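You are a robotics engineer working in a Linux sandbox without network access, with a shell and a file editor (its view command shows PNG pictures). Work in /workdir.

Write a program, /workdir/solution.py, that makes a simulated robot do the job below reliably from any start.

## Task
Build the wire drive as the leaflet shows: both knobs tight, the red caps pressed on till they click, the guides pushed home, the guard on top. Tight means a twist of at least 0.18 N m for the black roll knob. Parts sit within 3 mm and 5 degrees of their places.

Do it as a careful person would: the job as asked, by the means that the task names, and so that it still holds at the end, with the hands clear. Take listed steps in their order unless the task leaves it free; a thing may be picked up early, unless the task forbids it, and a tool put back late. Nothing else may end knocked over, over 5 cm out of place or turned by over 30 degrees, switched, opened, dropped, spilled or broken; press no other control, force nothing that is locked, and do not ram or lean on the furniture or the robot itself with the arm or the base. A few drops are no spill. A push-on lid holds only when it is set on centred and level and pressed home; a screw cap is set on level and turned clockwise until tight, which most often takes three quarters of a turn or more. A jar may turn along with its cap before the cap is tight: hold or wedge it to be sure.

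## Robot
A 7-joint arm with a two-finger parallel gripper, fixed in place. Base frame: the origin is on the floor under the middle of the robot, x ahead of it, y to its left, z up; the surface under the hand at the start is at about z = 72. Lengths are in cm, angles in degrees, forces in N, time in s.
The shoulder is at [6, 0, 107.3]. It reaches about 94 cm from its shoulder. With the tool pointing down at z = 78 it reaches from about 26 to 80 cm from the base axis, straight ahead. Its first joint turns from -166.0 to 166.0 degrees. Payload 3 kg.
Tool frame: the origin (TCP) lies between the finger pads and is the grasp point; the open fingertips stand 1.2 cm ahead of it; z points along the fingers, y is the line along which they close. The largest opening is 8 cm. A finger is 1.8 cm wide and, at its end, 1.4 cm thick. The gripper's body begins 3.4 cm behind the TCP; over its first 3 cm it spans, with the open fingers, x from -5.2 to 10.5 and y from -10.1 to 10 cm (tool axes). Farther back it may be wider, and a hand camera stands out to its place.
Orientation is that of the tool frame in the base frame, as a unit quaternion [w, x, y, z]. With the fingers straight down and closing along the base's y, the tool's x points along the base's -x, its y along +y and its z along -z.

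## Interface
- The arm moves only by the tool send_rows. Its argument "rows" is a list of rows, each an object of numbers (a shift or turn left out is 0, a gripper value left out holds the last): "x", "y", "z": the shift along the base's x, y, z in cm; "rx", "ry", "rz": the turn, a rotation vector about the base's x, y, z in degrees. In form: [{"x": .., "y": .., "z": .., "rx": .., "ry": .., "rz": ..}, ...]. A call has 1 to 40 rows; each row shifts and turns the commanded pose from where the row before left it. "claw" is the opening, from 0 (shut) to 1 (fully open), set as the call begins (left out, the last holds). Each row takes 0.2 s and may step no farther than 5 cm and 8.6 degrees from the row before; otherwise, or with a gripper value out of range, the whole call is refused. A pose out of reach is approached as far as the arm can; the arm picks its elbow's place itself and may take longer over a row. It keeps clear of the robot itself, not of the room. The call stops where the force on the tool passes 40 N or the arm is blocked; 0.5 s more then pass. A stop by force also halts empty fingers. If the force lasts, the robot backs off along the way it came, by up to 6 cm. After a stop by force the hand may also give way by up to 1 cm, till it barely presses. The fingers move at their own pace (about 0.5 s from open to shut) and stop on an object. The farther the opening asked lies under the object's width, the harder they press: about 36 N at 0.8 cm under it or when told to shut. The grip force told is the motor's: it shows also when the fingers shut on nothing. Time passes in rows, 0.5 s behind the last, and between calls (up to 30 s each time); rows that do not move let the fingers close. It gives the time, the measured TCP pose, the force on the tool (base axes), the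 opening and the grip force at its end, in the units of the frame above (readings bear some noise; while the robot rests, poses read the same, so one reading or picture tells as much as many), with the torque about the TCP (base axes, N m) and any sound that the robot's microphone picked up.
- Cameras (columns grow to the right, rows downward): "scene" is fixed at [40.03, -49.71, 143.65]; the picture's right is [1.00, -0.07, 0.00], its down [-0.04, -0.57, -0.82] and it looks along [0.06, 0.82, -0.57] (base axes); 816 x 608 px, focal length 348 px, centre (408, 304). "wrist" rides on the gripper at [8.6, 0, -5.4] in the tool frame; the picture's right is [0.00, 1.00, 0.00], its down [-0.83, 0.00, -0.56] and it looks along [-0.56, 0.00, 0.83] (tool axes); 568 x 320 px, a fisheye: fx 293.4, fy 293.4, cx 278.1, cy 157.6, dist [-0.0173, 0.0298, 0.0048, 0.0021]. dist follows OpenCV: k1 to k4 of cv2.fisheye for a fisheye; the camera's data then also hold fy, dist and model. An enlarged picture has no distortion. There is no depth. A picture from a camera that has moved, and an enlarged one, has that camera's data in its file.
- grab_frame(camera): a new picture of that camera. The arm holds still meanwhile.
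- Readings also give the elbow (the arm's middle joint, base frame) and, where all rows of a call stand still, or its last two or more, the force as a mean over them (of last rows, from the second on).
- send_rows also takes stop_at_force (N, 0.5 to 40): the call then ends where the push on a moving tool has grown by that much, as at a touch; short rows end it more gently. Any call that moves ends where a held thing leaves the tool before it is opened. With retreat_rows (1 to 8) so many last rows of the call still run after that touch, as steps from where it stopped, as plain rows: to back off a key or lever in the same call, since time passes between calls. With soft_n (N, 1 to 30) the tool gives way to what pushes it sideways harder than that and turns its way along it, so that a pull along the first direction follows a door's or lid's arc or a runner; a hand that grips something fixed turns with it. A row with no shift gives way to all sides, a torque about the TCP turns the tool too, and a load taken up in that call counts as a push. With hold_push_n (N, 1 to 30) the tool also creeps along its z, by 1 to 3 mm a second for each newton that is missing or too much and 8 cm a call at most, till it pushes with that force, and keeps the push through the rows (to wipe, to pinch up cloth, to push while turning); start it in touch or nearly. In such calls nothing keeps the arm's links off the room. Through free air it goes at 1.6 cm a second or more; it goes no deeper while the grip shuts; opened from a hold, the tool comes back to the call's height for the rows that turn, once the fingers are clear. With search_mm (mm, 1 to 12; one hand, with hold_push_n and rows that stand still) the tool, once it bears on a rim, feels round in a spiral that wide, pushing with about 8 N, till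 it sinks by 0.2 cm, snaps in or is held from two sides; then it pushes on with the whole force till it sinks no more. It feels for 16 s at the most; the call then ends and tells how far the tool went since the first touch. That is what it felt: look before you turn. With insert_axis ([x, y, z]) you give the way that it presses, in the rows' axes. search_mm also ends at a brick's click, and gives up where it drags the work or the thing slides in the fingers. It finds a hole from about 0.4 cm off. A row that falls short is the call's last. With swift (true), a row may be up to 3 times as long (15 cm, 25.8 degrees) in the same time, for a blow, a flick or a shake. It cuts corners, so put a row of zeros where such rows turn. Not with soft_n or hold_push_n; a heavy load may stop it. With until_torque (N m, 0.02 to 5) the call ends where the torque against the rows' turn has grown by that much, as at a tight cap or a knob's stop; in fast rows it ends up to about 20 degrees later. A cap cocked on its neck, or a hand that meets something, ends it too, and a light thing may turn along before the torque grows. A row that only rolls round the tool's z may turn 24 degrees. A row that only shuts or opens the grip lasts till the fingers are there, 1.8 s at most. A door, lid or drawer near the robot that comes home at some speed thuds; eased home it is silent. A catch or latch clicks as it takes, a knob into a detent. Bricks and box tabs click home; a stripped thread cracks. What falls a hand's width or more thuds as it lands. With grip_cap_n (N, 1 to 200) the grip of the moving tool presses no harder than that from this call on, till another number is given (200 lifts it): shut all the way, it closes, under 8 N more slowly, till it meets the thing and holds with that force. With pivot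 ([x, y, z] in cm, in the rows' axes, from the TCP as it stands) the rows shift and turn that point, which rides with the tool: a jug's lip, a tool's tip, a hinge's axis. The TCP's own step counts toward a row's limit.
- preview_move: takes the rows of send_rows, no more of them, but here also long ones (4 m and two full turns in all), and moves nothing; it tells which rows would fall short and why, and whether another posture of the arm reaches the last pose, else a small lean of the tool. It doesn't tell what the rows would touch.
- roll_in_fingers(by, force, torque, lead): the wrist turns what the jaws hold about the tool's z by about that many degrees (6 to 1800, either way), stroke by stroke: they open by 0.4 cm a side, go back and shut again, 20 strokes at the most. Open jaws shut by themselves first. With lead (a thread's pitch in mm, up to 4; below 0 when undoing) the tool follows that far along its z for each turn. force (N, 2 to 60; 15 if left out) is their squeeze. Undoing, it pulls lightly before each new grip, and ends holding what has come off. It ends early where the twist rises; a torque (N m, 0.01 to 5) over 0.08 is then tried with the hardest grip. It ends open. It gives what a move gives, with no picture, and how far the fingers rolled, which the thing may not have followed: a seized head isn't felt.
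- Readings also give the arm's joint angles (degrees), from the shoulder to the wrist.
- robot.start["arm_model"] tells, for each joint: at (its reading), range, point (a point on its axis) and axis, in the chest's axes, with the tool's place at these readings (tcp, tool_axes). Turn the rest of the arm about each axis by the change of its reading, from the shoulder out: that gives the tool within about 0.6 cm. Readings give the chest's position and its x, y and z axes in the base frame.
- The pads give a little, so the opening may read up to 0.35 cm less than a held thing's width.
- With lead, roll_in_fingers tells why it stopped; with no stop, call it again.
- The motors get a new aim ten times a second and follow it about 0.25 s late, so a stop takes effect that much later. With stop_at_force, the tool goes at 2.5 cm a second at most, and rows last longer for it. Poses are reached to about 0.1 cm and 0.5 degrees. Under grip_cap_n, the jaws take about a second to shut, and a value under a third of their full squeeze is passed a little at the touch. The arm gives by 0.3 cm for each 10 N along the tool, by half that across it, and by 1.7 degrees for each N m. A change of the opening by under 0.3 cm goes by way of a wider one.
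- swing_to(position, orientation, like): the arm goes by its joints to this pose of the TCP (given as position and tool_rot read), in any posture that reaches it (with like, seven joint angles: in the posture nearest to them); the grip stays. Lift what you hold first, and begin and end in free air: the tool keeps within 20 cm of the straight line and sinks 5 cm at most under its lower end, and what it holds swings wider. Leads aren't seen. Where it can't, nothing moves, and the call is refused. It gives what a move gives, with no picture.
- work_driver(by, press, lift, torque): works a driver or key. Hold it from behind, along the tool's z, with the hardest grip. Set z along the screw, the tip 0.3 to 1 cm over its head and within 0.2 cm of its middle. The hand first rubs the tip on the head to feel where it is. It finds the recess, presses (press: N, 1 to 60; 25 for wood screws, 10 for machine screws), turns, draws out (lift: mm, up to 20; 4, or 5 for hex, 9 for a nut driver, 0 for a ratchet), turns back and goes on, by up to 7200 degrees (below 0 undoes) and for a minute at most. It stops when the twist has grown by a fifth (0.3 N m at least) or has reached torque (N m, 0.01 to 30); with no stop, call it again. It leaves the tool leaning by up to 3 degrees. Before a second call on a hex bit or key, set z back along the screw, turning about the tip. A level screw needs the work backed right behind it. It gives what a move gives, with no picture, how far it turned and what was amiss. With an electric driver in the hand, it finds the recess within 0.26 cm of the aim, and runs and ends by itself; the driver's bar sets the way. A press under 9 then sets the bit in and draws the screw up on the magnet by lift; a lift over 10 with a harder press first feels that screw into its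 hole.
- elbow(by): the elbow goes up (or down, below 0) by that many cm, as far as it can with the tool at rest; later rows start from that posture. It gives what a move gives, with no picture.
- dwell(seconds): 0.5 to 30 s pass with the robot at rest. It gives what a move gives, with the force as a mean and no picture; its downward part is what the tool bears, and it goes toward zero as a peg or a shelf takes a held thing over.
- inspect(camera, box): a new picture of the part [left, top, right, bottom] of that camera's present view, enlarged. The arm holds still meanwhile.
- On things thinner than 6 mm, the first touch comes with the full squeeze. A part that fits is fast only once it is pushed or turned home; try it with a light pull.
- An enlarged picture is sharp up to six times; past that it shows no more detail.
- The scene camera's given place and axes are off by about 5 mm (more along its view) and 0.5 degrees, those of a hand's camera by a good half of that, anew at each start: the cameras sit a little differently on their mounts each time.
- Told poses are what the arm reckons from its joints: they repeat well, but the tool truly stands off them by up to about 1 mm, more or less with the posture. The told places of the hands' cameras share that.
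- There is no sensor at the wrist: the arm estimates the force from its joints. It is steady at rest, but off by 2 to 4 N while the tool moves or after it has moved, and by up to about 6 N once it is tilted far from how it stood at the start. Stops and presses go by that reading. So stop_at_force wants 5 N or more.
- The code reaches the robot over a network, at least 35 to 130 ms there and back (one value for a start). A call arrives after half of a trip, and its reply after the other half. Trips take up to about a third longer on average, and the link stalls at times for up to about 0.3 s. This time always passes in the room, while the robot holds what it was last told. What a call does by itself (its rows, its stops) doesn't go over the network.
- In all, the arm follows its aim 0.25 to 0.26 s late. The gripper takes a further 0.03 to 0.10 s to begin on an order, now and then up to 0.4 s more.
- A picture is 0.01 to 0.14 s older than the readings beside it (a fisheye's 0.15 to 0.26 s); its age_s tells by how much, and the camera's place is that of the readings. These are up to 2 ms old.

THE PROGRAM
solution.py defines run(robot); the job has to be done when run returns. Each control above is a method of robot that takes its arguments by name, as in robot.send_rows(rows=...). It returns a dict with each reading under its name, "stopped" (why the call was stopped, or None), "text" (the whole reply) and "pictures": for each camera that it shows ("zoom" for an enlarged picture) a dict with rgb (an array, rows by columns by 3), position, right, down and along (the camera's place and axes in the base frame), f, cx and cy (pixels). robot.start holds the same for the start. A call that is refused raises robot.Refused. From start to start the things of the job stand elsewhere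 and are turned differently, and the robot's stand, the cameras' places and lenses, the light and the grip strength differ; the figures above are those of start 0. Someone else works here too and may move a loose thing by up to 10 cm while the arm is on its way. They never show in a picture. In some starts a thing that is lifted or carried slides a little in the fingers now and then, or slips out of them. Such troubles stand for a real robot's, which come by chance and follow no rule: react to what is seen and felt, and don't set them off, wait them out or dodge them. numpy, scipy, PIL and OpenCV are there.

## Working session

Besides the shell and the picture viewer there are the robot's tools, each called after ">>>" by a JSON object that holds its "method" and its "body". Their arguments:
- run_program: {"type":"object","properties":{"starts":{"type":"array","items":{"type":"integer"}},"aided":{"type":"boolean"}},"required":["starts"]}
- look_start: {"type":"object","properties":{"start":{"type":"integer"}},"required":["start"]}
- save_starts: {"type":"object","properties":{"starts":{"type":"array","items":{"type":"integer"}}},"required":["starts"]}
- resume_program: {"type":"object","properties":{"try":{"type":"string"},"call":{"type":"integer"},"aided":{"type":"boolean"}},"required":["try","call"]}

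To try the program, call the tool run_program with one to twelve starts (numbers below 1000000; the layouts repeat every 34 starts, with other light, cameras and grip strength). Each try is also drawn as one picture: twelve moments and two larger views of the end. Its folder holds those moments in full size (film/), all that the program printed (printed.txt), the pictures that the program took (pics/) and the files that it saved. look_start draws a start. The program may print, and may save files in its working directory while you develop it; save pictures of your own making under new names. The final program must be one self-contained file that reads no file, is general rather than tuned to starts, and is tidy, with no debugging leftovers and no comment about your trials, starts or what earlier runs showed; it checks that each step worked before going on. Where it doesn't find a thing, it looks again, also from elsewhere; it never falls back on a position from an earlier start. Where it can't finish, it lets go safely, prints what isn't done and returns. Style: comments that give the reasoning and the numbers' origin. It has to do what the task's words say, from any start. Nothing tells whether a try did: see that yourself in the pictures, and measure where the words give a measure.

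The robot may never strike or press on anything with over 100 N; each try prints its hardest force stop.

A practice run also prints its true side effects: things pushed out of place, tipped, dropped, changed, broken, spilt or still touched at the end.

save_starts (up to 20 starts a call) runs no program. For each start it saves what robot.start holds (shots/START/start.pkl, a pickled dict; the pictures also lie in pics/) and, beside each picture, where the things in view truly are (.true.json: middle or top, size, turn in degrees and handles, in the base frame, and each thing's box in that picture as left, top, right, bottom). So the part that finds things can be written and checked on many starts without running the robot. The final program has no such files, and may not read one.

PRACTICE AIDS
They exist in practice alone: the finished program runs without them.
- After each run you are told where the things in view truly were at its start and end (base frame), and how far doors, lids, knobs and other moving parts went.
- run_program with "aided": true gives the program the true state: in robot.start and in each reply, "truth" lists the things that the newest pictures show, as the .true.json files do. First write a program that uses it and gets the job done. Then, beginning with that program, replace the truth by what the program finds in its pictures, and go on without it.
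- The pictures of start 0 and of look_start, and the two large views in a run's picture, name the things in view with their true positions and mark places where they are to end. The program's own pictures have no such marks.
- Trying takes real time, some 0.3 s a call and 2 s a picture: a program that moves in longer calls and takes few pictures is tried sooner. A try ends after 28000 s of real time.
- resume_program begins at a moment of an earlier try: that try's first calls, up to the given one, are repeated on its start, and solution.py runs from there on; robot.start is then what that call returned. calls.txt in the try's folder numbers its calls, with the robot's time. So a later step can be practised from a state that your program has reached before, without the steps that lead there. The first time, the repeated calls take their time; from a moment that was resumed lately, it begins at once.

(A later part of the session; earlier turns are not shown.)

```bash
cd /workdir; cat src/55_plan.py
```

```text
# ---------------------------------------------------------------------------
# Planning: where the hand fits
# ---------------------------------------------------------------------------

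TABLE_TOP = box((-300, 300), (-300, 300), (TABLE - 5, TABLE), 1000)
PICK_PLAY, RELEASE_PLAY = 0.9, 0.35      # how much wider than the part the jaws open
LOOK_HEIGHT = 5.0                        # of the last look above a grasp
MOST_LEAN = 53                           # beyond this the palm meets the table
PAD_MIDDLE = 0.38                        # along the tool's z
FAR = 77                                 # from the shoulder; out there the hand must lean, and few poses fit
DETOUR = 30                              # a cost above that of any direct way


class Bench:
    """What is known to be on the table."""

    def __init__(self):
        self.table = None       # a frame along the table, half-way between the boards
        self.housing = None
        self.boards = Solid()
        self.leaflet = Solid()
        self.clutter = np.zeros((0, 3))     # columns: x, y, top
        self.loose = []         # parts as last seen; some may turn out to be none
        self.done = []          # seats that hold their parts

    def fitted(self, colour=None):
        return union(seat.solid for seat in self.done if colour in (None, seat.kind.colour)).placed(self.housing)

    @property
    def drive(self):
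        return HOUSING.solid.placed(self.housing) + self.fitted()

    @property
    def drive_shape(self):
        """The housing with its fitted parts. Of those only the rolls sit true enough to lend it their edges."""
        rolls = [seat for seat in self.done if seat.kind in (DRIVE_ROLL, PRESSURE_ROLL)]
        return Shape([HOUSING.edges] + [moved_edges(seat.pose, seat.kind.shape.edges) for seat in rolls],
                     HOUSING.walls, [HOUSING.body] + [seat.solid for seat in self.done])

    def wanted(self, kind):
        return sum(seat.kind is kind and seat not in self.done for seat in SEATS)

    def likeliest(self, kind):
        return sorted((part for part in self.loose if part.kind is kind), key=lambda part: -part.score)

    def believed(self):
        return [part for kind in LOOSE_KINDS + [GUARD] for i, part in enumerate(self.likeliest(kind))
                if i < self.wanted(kind) or part.score > 0.7]

    def obstacles(self, but=None):
        """All that the hand has to keep off. Of the part that it is about to take, that is only the guard's plate."""
        spared = Solid(but.solid.pieces[:1]) if but and but.kind is GUARD else Solid()
        parts = union(part.solid for part in self.believed() if part is not but)
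        return self.boards + self.drive + self.leaflet + parts + spared

    def note(self, found, overrule):
        """Takes in new sightings. Of two at one place it keeps the surer, or with `overrule` the new one."""
        for new in found:
            rivals = [old for old in self.loose if np.linalg.norm(old.pose.p - new.pose.p) < 1.6]
            if overrule or all(old.score < new.score for old in rivals):
                self.loose = [old for old in self.loose if old not in rivals] + [new]


class Relief:
    """The heights of the things on the table, as maps in which their outlines have grown by several margins.
    What clears such a map also has a free way straight up."""
    CELL = 0.1
    MARGINS = 0.1, 0.2, 0.3, 0.6, 1.2

    def __init__(self, solid, columns):
        extent = np.vstack([solid.wire, columns])
        self.corner = extent[:, :2].min(0) - 2
        heights = np.full(self.cells(extent.max(0) + 2), TABLE, np.float32)
        np.maximum.at(heights, tuple(self.cells(columns).T), columns[:, 2])
        heights = cv2.dilate(heights, disc(0.7 / self.CELL))
        for planes, wire in solid.pieces:
            cells = self.cells(wire)
            low, high = cells.min(0), cells.max(0) + 1
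            covered = np.zeros(high - low, np.uint8)
            cv2.fillConvexPoly(covered, cv2.convexHull((cells - low)[:, ::-1].astype(np.int32)), 1)
            cells = np.argwhere(covered) + low
            roofs = planes[planes[:, 2] > 0.1]
            tops = -((self.corner + self.CELL * cells) @ roofs[:, :2].T + roofs[:, 3]) / roofs[:, 2]
            heights[tuple(cells.T)] = np.maximum(heights[tuple(cells.T)], tops.min(1))
        self.maps = {margin: cv2.dilate(heights, disc(round(margin / self.CELL))) for margin in self.MARGINS}
        self.size = np.array(heights.shape)

    def cells(self, points):
        return ((points[..., :2] - self.corner) / self.CELL + 0.5).astype(int)

    def headroom(self, points, *margins):
        """For each margin, the least height above the things of each set of points."""
        cells = np.clip(self.cells(points), 0, self.size - 1)
        index = cells[..., 0] * self.size[1] + cells[..., 1]
        return np.array([(points[..., 2] - self.maps[margin].take(index)).min(-1) for margin in margins])


@dataclass(eq=False)
class Hold:
    """A part in the fingers: its pose in the tool frame and its width there."""
    kind: Kind
    pose: Pose
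    width: float
    setbacks: int = 0

    @property
    def solid(self):
        return self.kind.shape.solid.placed(self.pose)

    @property
    def key(self):
        """Alike for holds that differ only by a spin that doesn't change the part."""
        spin = heading(self.pose.R[1]) % self.kind.period if self.kind.period >= 60 else 0
        return (*np.round(self.pose.p, 1), *np.round(self.pose.axis * 20), round(spin / 5), self.width)


@dataclass(eq=False)
class Plan:
    """A pose for the tool, and the hold with which it takes or lets go there."""
    cost: float
    tool: Pose = None
    hold: Hold = None

    def __lt__(self, other):
        return self.cost < other.cost

    def __bool__(self):
        return bool(np.isfinite(self.cost))

    @property
    def part(self):
        return self.tool * self.hold.pose


class Planner:
    """Chooses poses of the hand that are within reach and clear of the things around.
    Its methods rate whole arrays of poses; an infinite cost rules a pose out."""

    def __init__(self, arm, obstacles, clutter=np.zeros((0, 3))):
        self.arm, self.obstacles, self.relief = arm, obstacles + TABLE_TOP, Relief(obstacles, clutter)

    def effort(self, poses, *shifts):
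        """A small cost for leaning and for turning the wrist towards its limits. The arm has to
        reach each pose with its wrist clear, and also the pose moved by each of the shifts."""
        ok, wrist, roll = self.arm.joints.solve(poses)
        for shift in shifts:
            ok &= self.arm.joints.solve(poses.shifted(shift))[0]
        lean, cant = angle_between(poses.axis, -EZ), abs(poses.R[:, 2, 1])
        ok &= (lean < MOST_LEAN) & (cant < 0.4)
        room = np.zeros(len(ok))
        if ok.any():
            room[ok] = np.min([self.obstacles.distance(points[ok]) for points in wrist], 0) - Kinematics.WRIST
        costs = lean_cost(lean) + 8 * cant + abs(roll) / 450 + np.maximum(0, abs(roll) - 130) / 10
        return np.where(room > 0.8, costs + np.maximum(0, 2.8 - room), np.inf)

    def crowding(self, poses, costs, opening, lifts=np.zeros(1)):
        """Adds a cost for coming near things, with a column for each of the lifts."""
        costs, fit = np.add.outer(costs, 0 * lifts), np.isfinite(costs)
        room = np.vstack([self.relief.headroom(poses[fit](finger_skin(opening)), 0.1, 0.2, 0.3, 0.6),
                          self.relief.headroom(poses[fit](PALM_SKIN), 0.3, 0.6, 1.2)])
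        needs = np.array([0.12, 0.1, 0.1, 0.1, 0.2, 0.3, 0.8])[:, None, None]
        prices = np.array([np.inf, 2.0, 1.0, 0.3, np.inf, 0.8, 0.3])[:, None, None]
        costs[fit] += np.where(room[..., None] + lifts < needs, prices, 0).sum(0)
        return costs

    def hidden(self, points, poses):
        """The share of the points that the camera would not see from each pose."""
        points = points[self.relief.headroom(points[:, None], 0.1)[0] > 0]
        sights = poses(self.arm.lens.eye)[:, None, None] - points[:, None]
        rays = points[:, None] + np.linspace(0.02, 1, 40)[:, None] * sights
        return (self.relief.headroom(rays, 0.1)[0] < 0).sum(1) / max(1, len(points))

    def viewpoint(self, point, distances, yaw, pitches=(0, 15, -15, 30, -30)):
        """A pose from which the camera looks freely at the point, its yaw near the one asked."""
        distance, pitch, aside = grid(distances, pitches, np.arange(-180, 180, 30)).T
        R = tool_axes(yaw + aside, pitch)
        poses = Pose(point - (R @ self.arm.lens.camera(np.outer(distance, EZ))[..., None])[..., 0], R)
        costs = self.effort(poses) - lean_cost(abs(pitch))
        costs += (distance - distances[0]) / 4 + abs(pitch - pitches[0]) / 15 + abs(aside) / 90
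        costs += 12 * self.hidden(point + np.vstack([ring(r, 0.8, 8)[:, :3] for r in (1.0, 2.5)]), poses)
        costs[self.relief.headroom(poses(np.vstack([PALM_SKIN, finger_skin(FULL_OPENING)])), 1.2)[0] < 1.5] = np.inf
        return Plan(costs.min(), poses[costs.argmin()])

    def route(self, goal, load, opening):
        """Corners of a low way to the goal: up, across in an arch, and down again. It is free for the
        fingers as they are, as they will be, and shut, as they are if their load slips out."""
        start, joints = self.arm.aim, self.arm.joints
        moving = np.vstack([PALM_SKIN, load] + [finger_skin(width) for width in {self.arm.opening, opening, 0}])

        def eased(pose):
            """The pose moved to a distance from the shoulder at which any lean is in reach."""
            radius = joints.radius(pose.p)
            return pose.shifted((pose.p - joints.shoulder) * [1, 1, 0] * (np.clip(radius, 48, 62) / radius - 1))

        middle = eased(self.arm.blend(eased(start), eased(goal), 0.5))
        options = []
        for via in ([], [middle], [eased(start)], [eased(goal)], [eased(start), middle, eased(goal)]):
            poses = stacked([start] + self.arm.path(start, [*via, goal], 1.5, 3))
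            lifts = np.maximum(0, 1.2 - self.relief.headroom(poses(moving), 1.2)[0])
            bends = [0] + [i for i in range(1, len(lifts)) if any(alike(poses[i], pose, 0.01, 0.1) for pose in [*via, goal])]
            corners = sorted(set(arch(lifts) + bends))
            poses = poses.shifted(np.outer(np.interp(np.arange(len(lifts)), arch(lifts), lifts[arch(lifts)]), EZ))
            options.append(((~joints.solve(poses)[0]).sum(), len(options), [poses[i] for i in corners] + [goal]))
            if not options[-1][0]:
                break
        return min(options)[2]

    # Taking and putting

    def rate_grasps(self, kind, pose, tools, widths, cost=0.0):
        """Plans for those of the tool poses, with their widths across the jaws, that can take the part at its pose."""
        lifts = np.arange(0, 0.95, 0.15)        # taking it with the pads' ends leaves more room
        costs = cost + self.effort(tools, EZ * LOOK_HEIGHT, EZ * 2 * LOOK_HEIGHT)
        fit = np.isfinite(costs)
        costs[fit] += 3 * self.hidden(pose(0.7 * kind.outline[::6]) + EZ * 0.6, tools[fit].shifted(EZ * LOOK_HEIGHT))
        for width in set(widths):
            table = self.crowding(tools, np.where(widths == width, costs, np.inf), width + PICK_PLAY, lifts)
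            table[PAD_MIDDLE - np.outer(tools.axis[:, 2], lifts) > 1.15] = np.inf
            # Shutting, the fingers must not catch on what the part lies on.
            fit = np.isfinite(table).any(1)
            room = self.relief.headroom(tools[fit](finger_skin(width)), 0.1)[0]
            table[fit] += np.where(room[:, None] + lifts < 0.12, np.inf, 0)
            for i, j in np.argwhere(np.isfinite(table)):
                tool = tools[i].shifted(EZ * lifts[j])
                poor_grip = 2.5 * lifts[j] ** 2 + 2 * (width - kind.width)
                yield Plan(table[i, j] + poor_grip, tool, Hold(kind, tool.inverse() * pose, width))

    def grasps(self, part):
        """The ways to take a part with the jaws closing square across its axis."""
        kind = part.kind
        far = self.arm.joints.radius(part.pose.p) > FAR
        spins = np.arange(0, 360, {BLOCK: 90, DRIVE_ROLL: 5}.get(kind, 5 if far else 10))
        pitches = np.arange(-175, 181, 2.5 if far or kind in GUIDES else 5)
        spin, pitch, off_centre = grid(spins, pitches, (0, -0.3, 0.3) if far else [0]).T
        R = tool_axes(spin, pitch)
        pads = PAD_MIDDLE * R[..., 2] + off_centre[:, None] * R[..., 0]
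        widths = np.where((kind is BLOCK) & (spin % 180 > 0), 2 * BLOCK_SPANS[0][1], kind.width)
        for pose in [part.pose, part.pose * Pose(R=about(EX, 180))][:1 + kind.reversible]:
            for rank, grip in enumerate(kind.grips):
                if not kind.reversible or pose.axis[2] > -0.3:
                    costs = 0.6 * rank + 6 * abs(off_centre)
                    yield from self.rate_grasps(kind, pose, pose * Pose(EZ * grip - pads, R), widths, costs)

    def pinches(self, part):
        """Makeshift ways to take it from any side, good enough to bring it out of a corner."""
        R = tool_axes(*grid(np.arange(0, 360, 10), np.arange(-50, 51, 5)).T)
        for along in (0, -0.35, 0.35):
            point = part.pose(EZ * along * part.kind.half_height)
            widths = np.ceil(8 * abs((part.solid.wire - point) @ R[..., 1].T).max(0)) / 4
            yield from self.rate_grasps(part.kind, part.pose, Pose(point - PAD_MIDDLE * R[..., 2], R), widths)

    def pick(self, part, seat, housing):
        """The grasp from which the part goes best into its seat. Failing that, one from which it can
        be put down upright, or on its side, to be taken anew; each such step down costs a DETOUR."""
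        rank = 0
        for ways, tilts in ((self.grasps, [None, *part.kind.rests]), (self.pinches, part.kind.rests)):
            grasps = sorted(ways(part))
            for tilt in tilts:
                best, known = Plan(np.inf), {}
                for grasp in grasps:
                    if grasp.cost > best.cost - 0.3:
                        break
                    hold, key = grasp.hold, grasp.hold.key
                    if key not in known:
                        known[key] = self.leans(hold, tilt)[0].min() if rank else self.seating(hold, seat, housing, 0.1).cost
                    best = min(best, Plan(grasp.cost + known[key], grasp.tool, hold))
                if best:
                    return Plan(best.cost + DETOUR * rank, best.tool, best.hold)
                rank += 1
        return Plan(np.inf)

    def seating(self, hold, seat, housing, doubt=0.0):
        """The best pose of the hand for letting go of the part in its seat. It leaves room for that doubt about the hold."""
        kind, goal = hold.kind, housing * seat.pose
        # A knob has to sit on the wrist's own axis to be screwed on; the others may be a little askew.
        if kind not in (*GUIDES, GUARD) and angle_between(hold.pose.axis, -EZ) > (4 if kind is KNOB else 26):
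            return Plan(np.inf)
        tools = spun(goal, np.arange(0, 360, kind.period if kind.period >= 60 else 2.5)) * hold.pose.inverse()
        entry = (seat.run + 0.4 + doubt) * goal.axis
        drops, opening = np.linspace(0, seat.drop, 7), hold.width + RELEASE_PLAY
        costs = self.effort(tools, entry, entry + EZ * LOOK_HEIGHT)
        if kind is KNOB:        # the first stroke should be a long one, for the thread to catch
            costs += np.maximum(0, self.arm.joints.solve(tools)[2] + 70) / 40
        if kind in GUIDES:
            # The palm passes the posts only leaning outwards. Where the arm is too short
            # for that, the guide is put in part of the way.
            costs = np.hstack([self.crowding(tools.shifted((drop - doubt) * goal.axis), costs + 4 * drop ** 0.5, opening)
                               for drop in drops])
        else:
            costs = self.crowding(tools, costs, opening, drops)
        costs += 2 * drops
        i, j = np.unravel_index(costs.argmin(), costs.shape)
        return Plan(costs[i, j], tools[i].shifted(goal.axis * drops[j]), hold)

    def pressing(self, seat, housing, run):
        """The best pose and opening of the empty hand in which, coming from `run` out, it touches the part's
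        outer end once that is home: with its tips, astride the shaft if there is one, or a guide with their side."""
        home = housing * seat.pose
        if seat.kind in GUIDES:
            R = tool_axes(*grid(housing.yaw + np.array([0, 180]), np.arange(-30, 31, 2)).T)
            touch = 0.7 * R[..., 2] - np.outer(0.9 + 0.6 * abs(R[..., 2] @ home.axis), home.axis)
        else:
            R = tool_axes(np.arange(0, 360, 5))
            touch = 1.2 * R[..., 2]
        tools = Pose(home(EZ * seat.kind.half_height) - touch, R)
        opening = 1.8 if seat.kind in (WASHER, DRIVE_ROLL, PRESSURE_ROLL) else 0.0
        costs = self.effort(tools, run * home.axis, run * home.axis + EZ * LOOK_HEIGHT)
        costs = self.crowding(tools.shifted(0.1 * home.axis), costs, opening)[:, 0]
        costs += abs(wrap(tool_yaw(R) - tool_yaw(self.arm.aim.R))) / 90
        return Plan(costs.min(), tools[costs.argmin()]), opening

    def sweep(self, tool):
        """How far the upright hand can turn about itself from this pose: clockwise (below 0) and back."""
        limits = []
        for sign in (-1, 1):
            angles = sign * np.arange(0, 300, 5)
            free = self.relief.headroom((level(np.tile(tool.p, (60, 1)), angles) * Pose(R=tool.R))(PALM_SKIN), 0.6)[0] > 0.2
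            free &= sign * (angles - self.arm.joints.solve(tool)[2]) < 140
            limits.append(angles[max(0, np.argmin(free) - 1)])
        return limits

    def leans(self, hold, tilt):
        """Costs and poses of the hand that put the part on a bare table at the origin, to settle at that tilt."""
        tools = Pose(np.zeros((35, 3)), tool_axes(0, np.arange(-51, 52, 3)))
        lowest = [tools(points)[..., 2].min(1) for points in (hold.solid.wire, finger_skin(0), PALM.wire)]
        height = np.max([0.08 - lowest[0], 0.15 - lowest[1], 0.3 - lowest[2]], 0)
        fall = height + lowest[0]
        off = abs(angle_between((tools * hold.pose).axis, EZ) - tilt) / hold.kind.steady
        costs = 4 * off ** 2 + 6 * fall + lean_cost(angle_between(tools.axis, -EZ))
        return np.where((off <= 1) & (fall < 0.4), costs, np.inf), tools.shifted(np.outer(height, EZ) - tools(hold.pose.p) * [1, 1, 0])

    def clearings(self, table):
        """Flat, free spots on the table and the boards, the roomiest first."""
        spots = table(grid(np.arange(-30, 30.1, 1.5), np.arange(-12, 15.1, 1.5), [0]))
        spots[:, 2] -= self.relief.headroom(spots[:, None], 0.1)[0]

        def rises(radius, margin):
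            return -self.relief.headroom((spots[:, None] + ring(radius, 0, 24)[:, :3])[:, :, None], margin)[0]

        flat = (spots[:, 2] < BOARD_TOP + 0.1) & (abs(np.hstack([rises(r, 0.3) for r in (0.7, 1.4, 2.1)])).max(1) < 0.05)
        crowded = sum(np.clip(rises(radius, 1.2).max(1) / radius, 0, 1) for radius in (2.4, 4, 6, 9))
        costs = crowded + abs(self.arm.joints.radius(spots) - 56) / 16
        chosen = []
        for spot in spots[flat][np.argsort(costs[flat])]:
            if all(np.linalg.norm(spot - other) > 4 for other in chosen):
                chosen.append(spot)
        return np.array(chosen[:12]).reshape(-1, 3)

    def restings(self, hold, tilt, table):
        """Plans for putting the part down at that tilt, the best first; one for each spot and quarter turn."""
        costs, tools = self.leans(hold, tilt)
        lean, spots = tools[costs.argmin()], self.clearings(table)
        if not np.isfinite(costs.min()) or not len(spots):
            return []
        spot, yaw = grid(np.arange(len(spots)), np.arange(0, 360, 15)).T
        tools = level(spots[spot], yaw) * lean
        costs = self.effort(tools, EZ * LOOK_HEIGHT, EZ * 2 * LOOK_HEIGHT) + 0.15 * spot
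        costs = self.crowding(tools, costs, hold.width + 2 * PICK_PLAY).reshape(-1, 6)
        best = [Plan(row.min(), tools[6 * i + row.argmin()], hold) for i, row in enumerate(costs)]
        return sorted(filter(None, best))


def lean_cost(angle):
    return angle / 50 + (angle / 45) ** 2


def arch(heights):
    """The indices at which a string stretched over the heights rests on them."""
    corners = [0]
    while corners[-1] < len(heights) - 1:
        rest = heights[corners[-1] + 1:] - heights[corners[-1]]
        slopes = rest / np.arange(1, len(rest) + 1)
        corners.append(len(heights) - 1 - int(np.argmax(slopes[::-1] > slopes.max() - 0.02)))
    return corners
```

```bash
cd /workdir; cat dev/aid.py; cat dev/off.py; cat dev/lg.sh; cat dev/sv.py; ls runs | tail -3; ls runs/025* | head
```

```text
# ---- development only ----
import pickle,time
np.set_printoptions(suppress=True,precision=3,linewidth=170)
LOG=[]
def log(*a): print(f"[{LOG[0].arm.reply.get('t',0):6.1f}]",*a,flush=True)
def ps(P): return f"{P.p.round(3)} {turn_vector(P.R).round(1)}"
PICS=[]; STORED=[]
_pic=Arm.picture
def _picture(self,point,radius):
    v=_pic(self,point,radius); v.n=len(PICS)+len(STORED); PICS.append(v); v.marks=[]; v.opening=self.opening; v.tool=self.pose; v.t=self.reply.get('t',0)
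    if len(PICS)>7: flush(PICS.pop(0))
    return v
Arm.picture=_picture
def flush(v):
    im=(255*(v.rgb/255.)**.75).astype(np.uint8).copy()
    for px,col in v.marks:
        for u in px: cv2.circle(im,tuple((u*16).astype(int).tolist()),12,col,-1,cv2.LINE_AA,4)
    cv2.imwrite(f'm{v.n:03d}.jpg',im[...,::-1])
    STORED.append(dict(jpg=cv2.imencode('.jpg',v.rgb,[cv2.IMWRITE_JPEG_QUALITY,97,cv2.IMWRITE_JPEG_SAMPLING_FACTOR,0x111111])[1],f=v.f,c=v.centre,cam=(v.camera.p,v.camera.R),tool=(v.tool.p,v.tool.R),opening=v.opening,t=v.t,note=getattr(v,'note',{})))
def dump_pics():
    for v in PICS: flush(v)
    pickle.dump(STORED,open('views.pkl','wb'))
def mark(v,shape,pose,screens,col): v.marks.append((v.pixels(pose(shape.visible_edges(v,pose,screens)[:,:3])),col))
def note(v,**k): v.note={**getattr(v,'note',{}),**k}
def wrap_method(cls,name,after):
    old=getattr(cls,name)
    def new(self,*a,**k):
        t=time.process_time(); r=old(self,*a,**k); after(self,r,time.process_time()-t,*a,**k); return r
    setattr(cls,name,new)
def _mh(b,r,dt,view,*a,**k):
    H=b.bench.housing; log(f'  housing #{view.n} {r} a={LASTFIT[0]:.2f}',ps(H)); mark(view,b.bench.drive_shape,H,(b.hold.solid.placed(b.arm.pose) if b.hold else Solid()),(0,255,0)); note(view,housing=(H.p,H.R),done=len(b.bench.done))
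wrap_method(Scout,'measure_housing',_mh)
def _mo(b,r,dt,view,*a,**k):
    h=b.hold
    if h is None: return
    log(f'  hold #{view.n} a={r:.2f} open {b.arm.opening}',h.pose.p.round(3),'axis',h.pose.axis.round(3),'spin',round(heading(h.pose.R[:,0]),1)); mark(view,h.kind.shape,b.arm.pose*h.pose,Solid(),(255,0,255)); note(view,hold=(h.kind.name,h.pose.p,h.pose.R))
wrap_method(Handler,'measure_hold',_mo)
def _fp(f,r,dt,*a,**k):
    log(f"  found #{getattr(f.view,'n','?')} {dt:.1f}s",[(p.kind.name.split()[0][:3]+p.kind.name.split()[-1],round(float(p.score),2),p.pose.p.round(2).tolist(),round(angle_between(p.pose.axis,EZ))) for p in r[:8]])
    for p in r: mark(f.view,p.kind.shape,p.pose,Solid(),(0,255,255))
wrap_method(Finder,'parts',_fp)
def _call(a,r,dt,control,aim=None,**k):
    n=len(k.pop('rows',[])); extra=[l for l in r['text'].split('\n') if any(w in l.lower() for w in('heard','sound','click','crack','thud','stop','rolled','felt','sank','went','short'))]
    if r['stopped'] or extra or VERBOSE: log(f'   {control} n={n}',k,'->',a.pose.p.round(3),'err',None if aim is None else (a.pose.p-aim.p).round(3),'F',a.force.round(1),'M',r['moment'],'op',a.opening,'|',[e[:110] for e in extra] or r['stopped'])
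wrap_method(Arm,'call',_call)
VERBOSE=False
import io,os
def save_ck(b,name):
    G=globals(); ids={id(v):k for k,v in G.items() if isinstance(v,(Kind,Shape,type)) and getattr(v,'__module__',__name__)==__name__}
    class P(pickle.Pickler):
        def persistent_id(s,o):
            if isinstance(o,Seat): return ('s',SEATS.index(o))
            if o is b.arm.robot: return ('r',0)
            if id(o) in ids: return ('g',ids[id(o)])
    keep=b.arm.reply; b.arm.reply={'t':keep['t']}; b.arm.lens.known_slopes={}
    P(open(f'ck_{name}.pkl','wb')).dump(b); b.arm.reply=keep
def load_ck(robot,f):
    class U(pickle.Unpickler):
        def persistent_load(s,i): return SEATS[i[1]] if i[0]=='s' else robot if i[0]=='r' else globals()[i[1]]
    b=U(open(f,'rb')).load(); b.arm.read(robot.start); return b
def _is(b,r,dt,seat):
    v=PICS[-1]; mark(v,seat.kind.shape,b.bench.housing*seat.pose*r[0],Solid(),(255,0,255)); log(f'  seated #{v.n} a={r[1]:.2f}',ps(r[0]))
wrap_method(Builder,'inspect_seat',_is)
wrap_method(Builder,'proud',lambda b,r,dt,seat:log('  proud',round(r,2),'F',b.arm.force.round(1)))
def _en(b,r,dt,seat,tool):
    home=b.bench.housing*seat.pose; tip=(b.arm.pose*b.hold.pose)(-EZ*seat.kind.half_height); d=tip-home.p; y=tool.R[:,1]
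    log('  entered',seat.kind.name,'|',round(float(d@np.cross(y,home.axis)),3),round(float(d@y),3))
wrap_method(Builder,'enter',_en)
wrap_method(Builder,'twist',lambda b,r,dt:log('  twist',round(r,3),'grip',b.arm.reply['finger_force'],b.arm.pose.p))
wrap_method(Builder,'screw',lambda b,r,dt,*a:log('  screwed',round(r,3)))
wrap_method(Planner,'sweep',lambda b,r,dt,*a:log('  sweep',r))

LASTFIT=[0]
_fit=fit
def fit(*a,**k):
    r=_fit(*a,**k); LASTFIT[0]=r[1]; return r
_fs=find_shape
def find_shape(shape,around,reach,yaws,views,*a,**k):
    t=time.process_time(); r=_fs(shape,around,reach,yaws,views,*a,**k); name=[n for n,v in globals().items() if v is shape] or ['GUARD' if shape is GUARD.shape else 'DRIVE']
    log(f'  shape {name[0]} a={r[1]:.2f}',ps(r[0]),round(time.process_time()-t,1),'s')
    for v in views:
        if hasattr(v,'marks'): mark(v,shape,r[0],Solid(),(0,255,0))
    return r
def _sv(b,r,dt):
    log('  survey',round(dt),'s white',b.white,[(p.kind.name.split()[0][:3]+p.kind.name.split()[-1],round(float(p.score),2),p.pose.p.round(1).tolist()) for k in LOOSE_KINDS+[GUARD] for p in b.bench.likeliest(k)[:b.bench.wanted(k)+1]]); SURVEYS.append(0); save_ck(b,f'survey{len(SURVEYS)}')
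wrap_method(Scout,'survey',_sv)
wrap_method(Handler,'choose',lambda b,r,dt,seat:log('  plan',round(r[2].cost,2),r[2].tool.p,'yaw',round(tool_yaw(r[2].tool.R)),'lean',round(angle_between(r[2].tool.axis,-EZ)),r[2].hold.pose.p,'askew',round(angle_between(r[2].hold.pose.axis,-EZ)),f'{dt:.1f}s'))
wrap_method(Handler,'put_down',lambda b,r,dt,*a:log('  put down',b.bench.loose[-1].pose.p))
wrap_method(Builder,'press',lambda b,r,dt,*a:log('  pressed',r,b.arm.heard))
wrap_method(Handler,'take',lambda b,r,dt,*a:(log('  grip',b.arm.reply['finger_force']),save_ck(b,f'{len(b.bench.done)}_{b.arm.reply["t"]:.0f}h')))
_att=Builder.attempt
def _attempt(b,seat):
    if sum(n==len(b.bench.done) for n,_ in SETBACKS)>=MAXSET: raise KeyError("too many setbacks")
    log('===',len(b.bench.done),seat.kind.name,'(held)' if b.hold else ''); save_ck(b,f'{len(b.bench.done)}_{b.arm.reply["t"]:.0f}'); return _att(b,seat)
Builder.attempt=_attempt
_inst=Builder.install
def _install(b,pl,seat,plan):
    log('  seating',round(plan.cost,2),'yaw',round(wrap(tool_yaw(plan.tool.R)-b.bench.housing.yaw)),'drop',round((b.bench.housing*seat.pose).local(plan.part.p)[2],2)); return _inst(b,pl,seat,plan)
Builder.install=_install
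_init=Builder.__init__
def _init2(b,robot): _init(b,robot); LOG.append(b)
Builder.__init__=_init2
wrap_method(Arm,'calibrate',lambda a,r,dt:log('calib',round(r,2),a.lens.eye))
_run=run; CK=None
def run(robot):
    import traceback
    try:
        if CK:
            b=load_ck(robot,CK); LOG.append(b)
            for seat in SEATS[len(b.bench.done):NSEATS]:
                if not b.build(seat): break
            b.retire()
        else: _run(robot)
    except Exception: log('CRASH',traceback.format_exc())
    finally:
        dump_pics(); print('\n'*3+' '*2600); print('END',len(LOG[0].bench.done),'done;',SETBACKS)
SURVEYS=[]; MAXSET=5; NSEATS=14; SETBACKS=[]
_si=Setback.__init__
def _si2(e,*a): Exception.__init__(e,*a); log('SETBACK',*a); SETBACKS.append((len(LOG[0].bench.done),a[0][:30]))
Setback.__init__=_si2
import sys,pickle,time,glob,re; sys.path.insert(0,'/workdir/dev')
import lib
from lib import *
np.set_printoptions(suppress=True,precision=3,linewidth=170)
class FakeRobot:
    class Refused(Exception): pass
def ck(run,name):
    f=f'/workdir/runs/{run}/ck_{name}.pkl'
    if '*' in f: f=sorted(glob.glob(f),key=lambda s:int(re.findall(r'_(\d+)h?\.pkl',s)[0]))[0]
    class U(pickle.Unpickler):
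        def persistent_load(s,i): return SEATS[i[1]] if i[0]=='s' else FakeRobot if i[0]=='r' else getattr(lib,i[1])
    return U(open(f,'rb')).load()
_V={}
def view(run,n):
    if run not in _V: _V.clear(); _V[run]=pickle.load(open(f'/workdir/runs/{run}/views.pkl','rb'))
    d=_V[run][n]; R=d['cam'][1]
    v=View(dict(rgb=cv2.imdecode(d['jpg'],1),f=d['f'],cx=d['c'][0],cy=d['c'][1],right=R[:,0],down=R[:,1],along=R[:,2],position=d['cam'][0])); v.tool=Pose(*d['tool'])
    v.opening=d['opening']; v.note=d['note']; v.t=d['t']; v.hand=(fingers(v.opening)+Solid(PALM.pieces[:1])).placed(v.tool); return v
def pp(parts): return [(p.kind.name.split()[0][:3]+p.kind.name.split()[-1],round(float(p.score),2),p.pose.p.round(2).tolist(),round(angle_between(p.pose.axis,EZ))) for p in parts]
def ps(P): return f"{P.p.round(3)} {turn_vector(P.R).round(1)}"
def draw(v,items=(),scale=1,gamma=.75):
    im=(255*(v.rgb/255.)**gamma).astype(np.uint8).copy()
    if scale!=1: im=cv2.resize(im,None,fx=scale,fy=scale,interpolation=cv2.INTER_CUBIC)
    for shape,pose in items:
        for u in v.pixels(pose(shape.visible_edges(v,pose,Solid())[:,:3])): cv2.circle(im,tuple((((u+.5)*scale-.5)*16).astype(int).tolist()),12,(0,255,255),-1,cv2.LINE_AA,4)
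    return im
def show(ims,cols=3,size=500,name='g'):
    ims=[cv2.resize(i if i.ndim==3 else np.repeat(np.uint8(255*np.clip(i,0,1))[...,None],3,2),(size,size),interpolation=cv2.INTER_AREA) for i in ims]
    ims+=[0*ims[0]]*(-len(ims)%cols)
    cv2.imwrite(f'/workdir/v/{name}.jpg',np.vstack([np.hstack(ims[i:i+cols]) for i in range(0,len(ims),cols)])[...,::-1])
def relief_image(b,pl,centre,half=25,marks=()):
    g=grid(np.arange(half,-half,-.1),np.arange(half,-half,-.1)); pts=np.c_[g+centre[:2],0*g[:,0]]
    h=-pl.relief.headroom(pts[:,None],0.1)[0].reshape(20*half,-1)-TABLE
    im=cv2.applyColorMap(np.uint8(np.clip(h/12,0,1)**.6*255),cv2.COLORMAP_TURBO)[...,::-1].copy()
    for p in marks:
        for q in np.atleast_2d(p): cv2.circle(im,(int((centre[1]+half-q[1])*10),int((centre[0]+half-q[0])*10)),1,(255,255,255),-1)
    return im
#!/bin/bash
# lg.sh run start from-pattern nlines [width]  (plain moves are left out unless ALL=1)
f=/workdir/runs/$1_start$2/printed.txt
awk -v p="$3" 'index($0,p){f=1} f' $f | sed -e 's/  */ /g' -e "s/'//g" -e 's/\[ /[/g' -e 's/ \]/]/g' -e 's/stops so far: [0-9]*, the hardest at [0-9]* N,* *//' -e 's/np.float64//g' -e 's/: the force on the tool changed.*//' -e 's/ M \[[^]]*\]//' -e 's/send_rows //' | grep -v '| \[\]$' | grep -v "trying again" | head -$4 | cut -c1-${5:-200}
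import sys,json,os; sys.path.insert(0,'/workdir/dev')
from off import *
for d in sorted([d for a in sys.argv[1:] for d in glob.glob(f'/workdir/runs/{a}*')],key=lambda s:int(s.split('start')[1])%34):
    run=os.path.basename(d); n=int(run.split('start')[1])%34
    if not os.path.exists(d+'/ck_survey1.pkl'): continue
    b=ck(run,'survey1'); bench=b.bench
    T=json.load(open(glob.glob(f'/workdir/shots/{n}/pics/*scene*.true.json')[0])); T=T if isinstance(T,list) else T.get('things',T)
    bad=[]; real=[]
    for kind in LOOSE_KINDS+[GUARD]:
        ts=[np.array(t['centre']) for t in T if t['name']==kind.name]; ls=bench.likeliest(kind)
        for t in ts:
            m=[i for i,p in enumerate(ls) if np.linalg.norm(p.pose.p-t)<1.3]
            if not m: bad.append(f'MISS {kind.name}')
            else:
                real.append(ls[m[0]])
                if m[0]>=bench.wanted(kind): bad.append(f'{kind.name} rank {m[0]} {ls[m[0]].score:.2f}')
    bench.loose=real; out=[]
    for seat in SEATS:
        best=(np.inf,None)
        for part in bench.likeliest(seat.kind):
            for ease in (0,1.5,3,5):
                apart=np.linalg.norm((bench.clutter-part.pose.p)[:,:2],axis=1)
                c=Planner(b.arm,bench.obstacles(part),(bench.clutter-EZ*ease)[apart>ease]).pick(part,seat,bench.housing).cost
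                if np.isfinite(c): break
            best=(c,part,ease)
            if np.isfinite(c): break
        if best[1] is None: out.append('--')
        else:
            out.append(f'{best[0]:.0f}'+('e' if best[2] else '')); bench.loose.remove(best[1])
        bench.done.append(seat)
    print(n,' '.join(f'{o:>4}' for o in out),bad,flush=True)
025_start124
025_start150
025_start156
runs/025_start104:
calls.txt
ck_0_0.pkl
ck_0_55.pkl
ck_0_78h.pkl
ck_10_676.pkl
ck_10_689h.pkl
ck_10_700.pkl
ck_10_712h.pkl
ck_10_719.pkl
```

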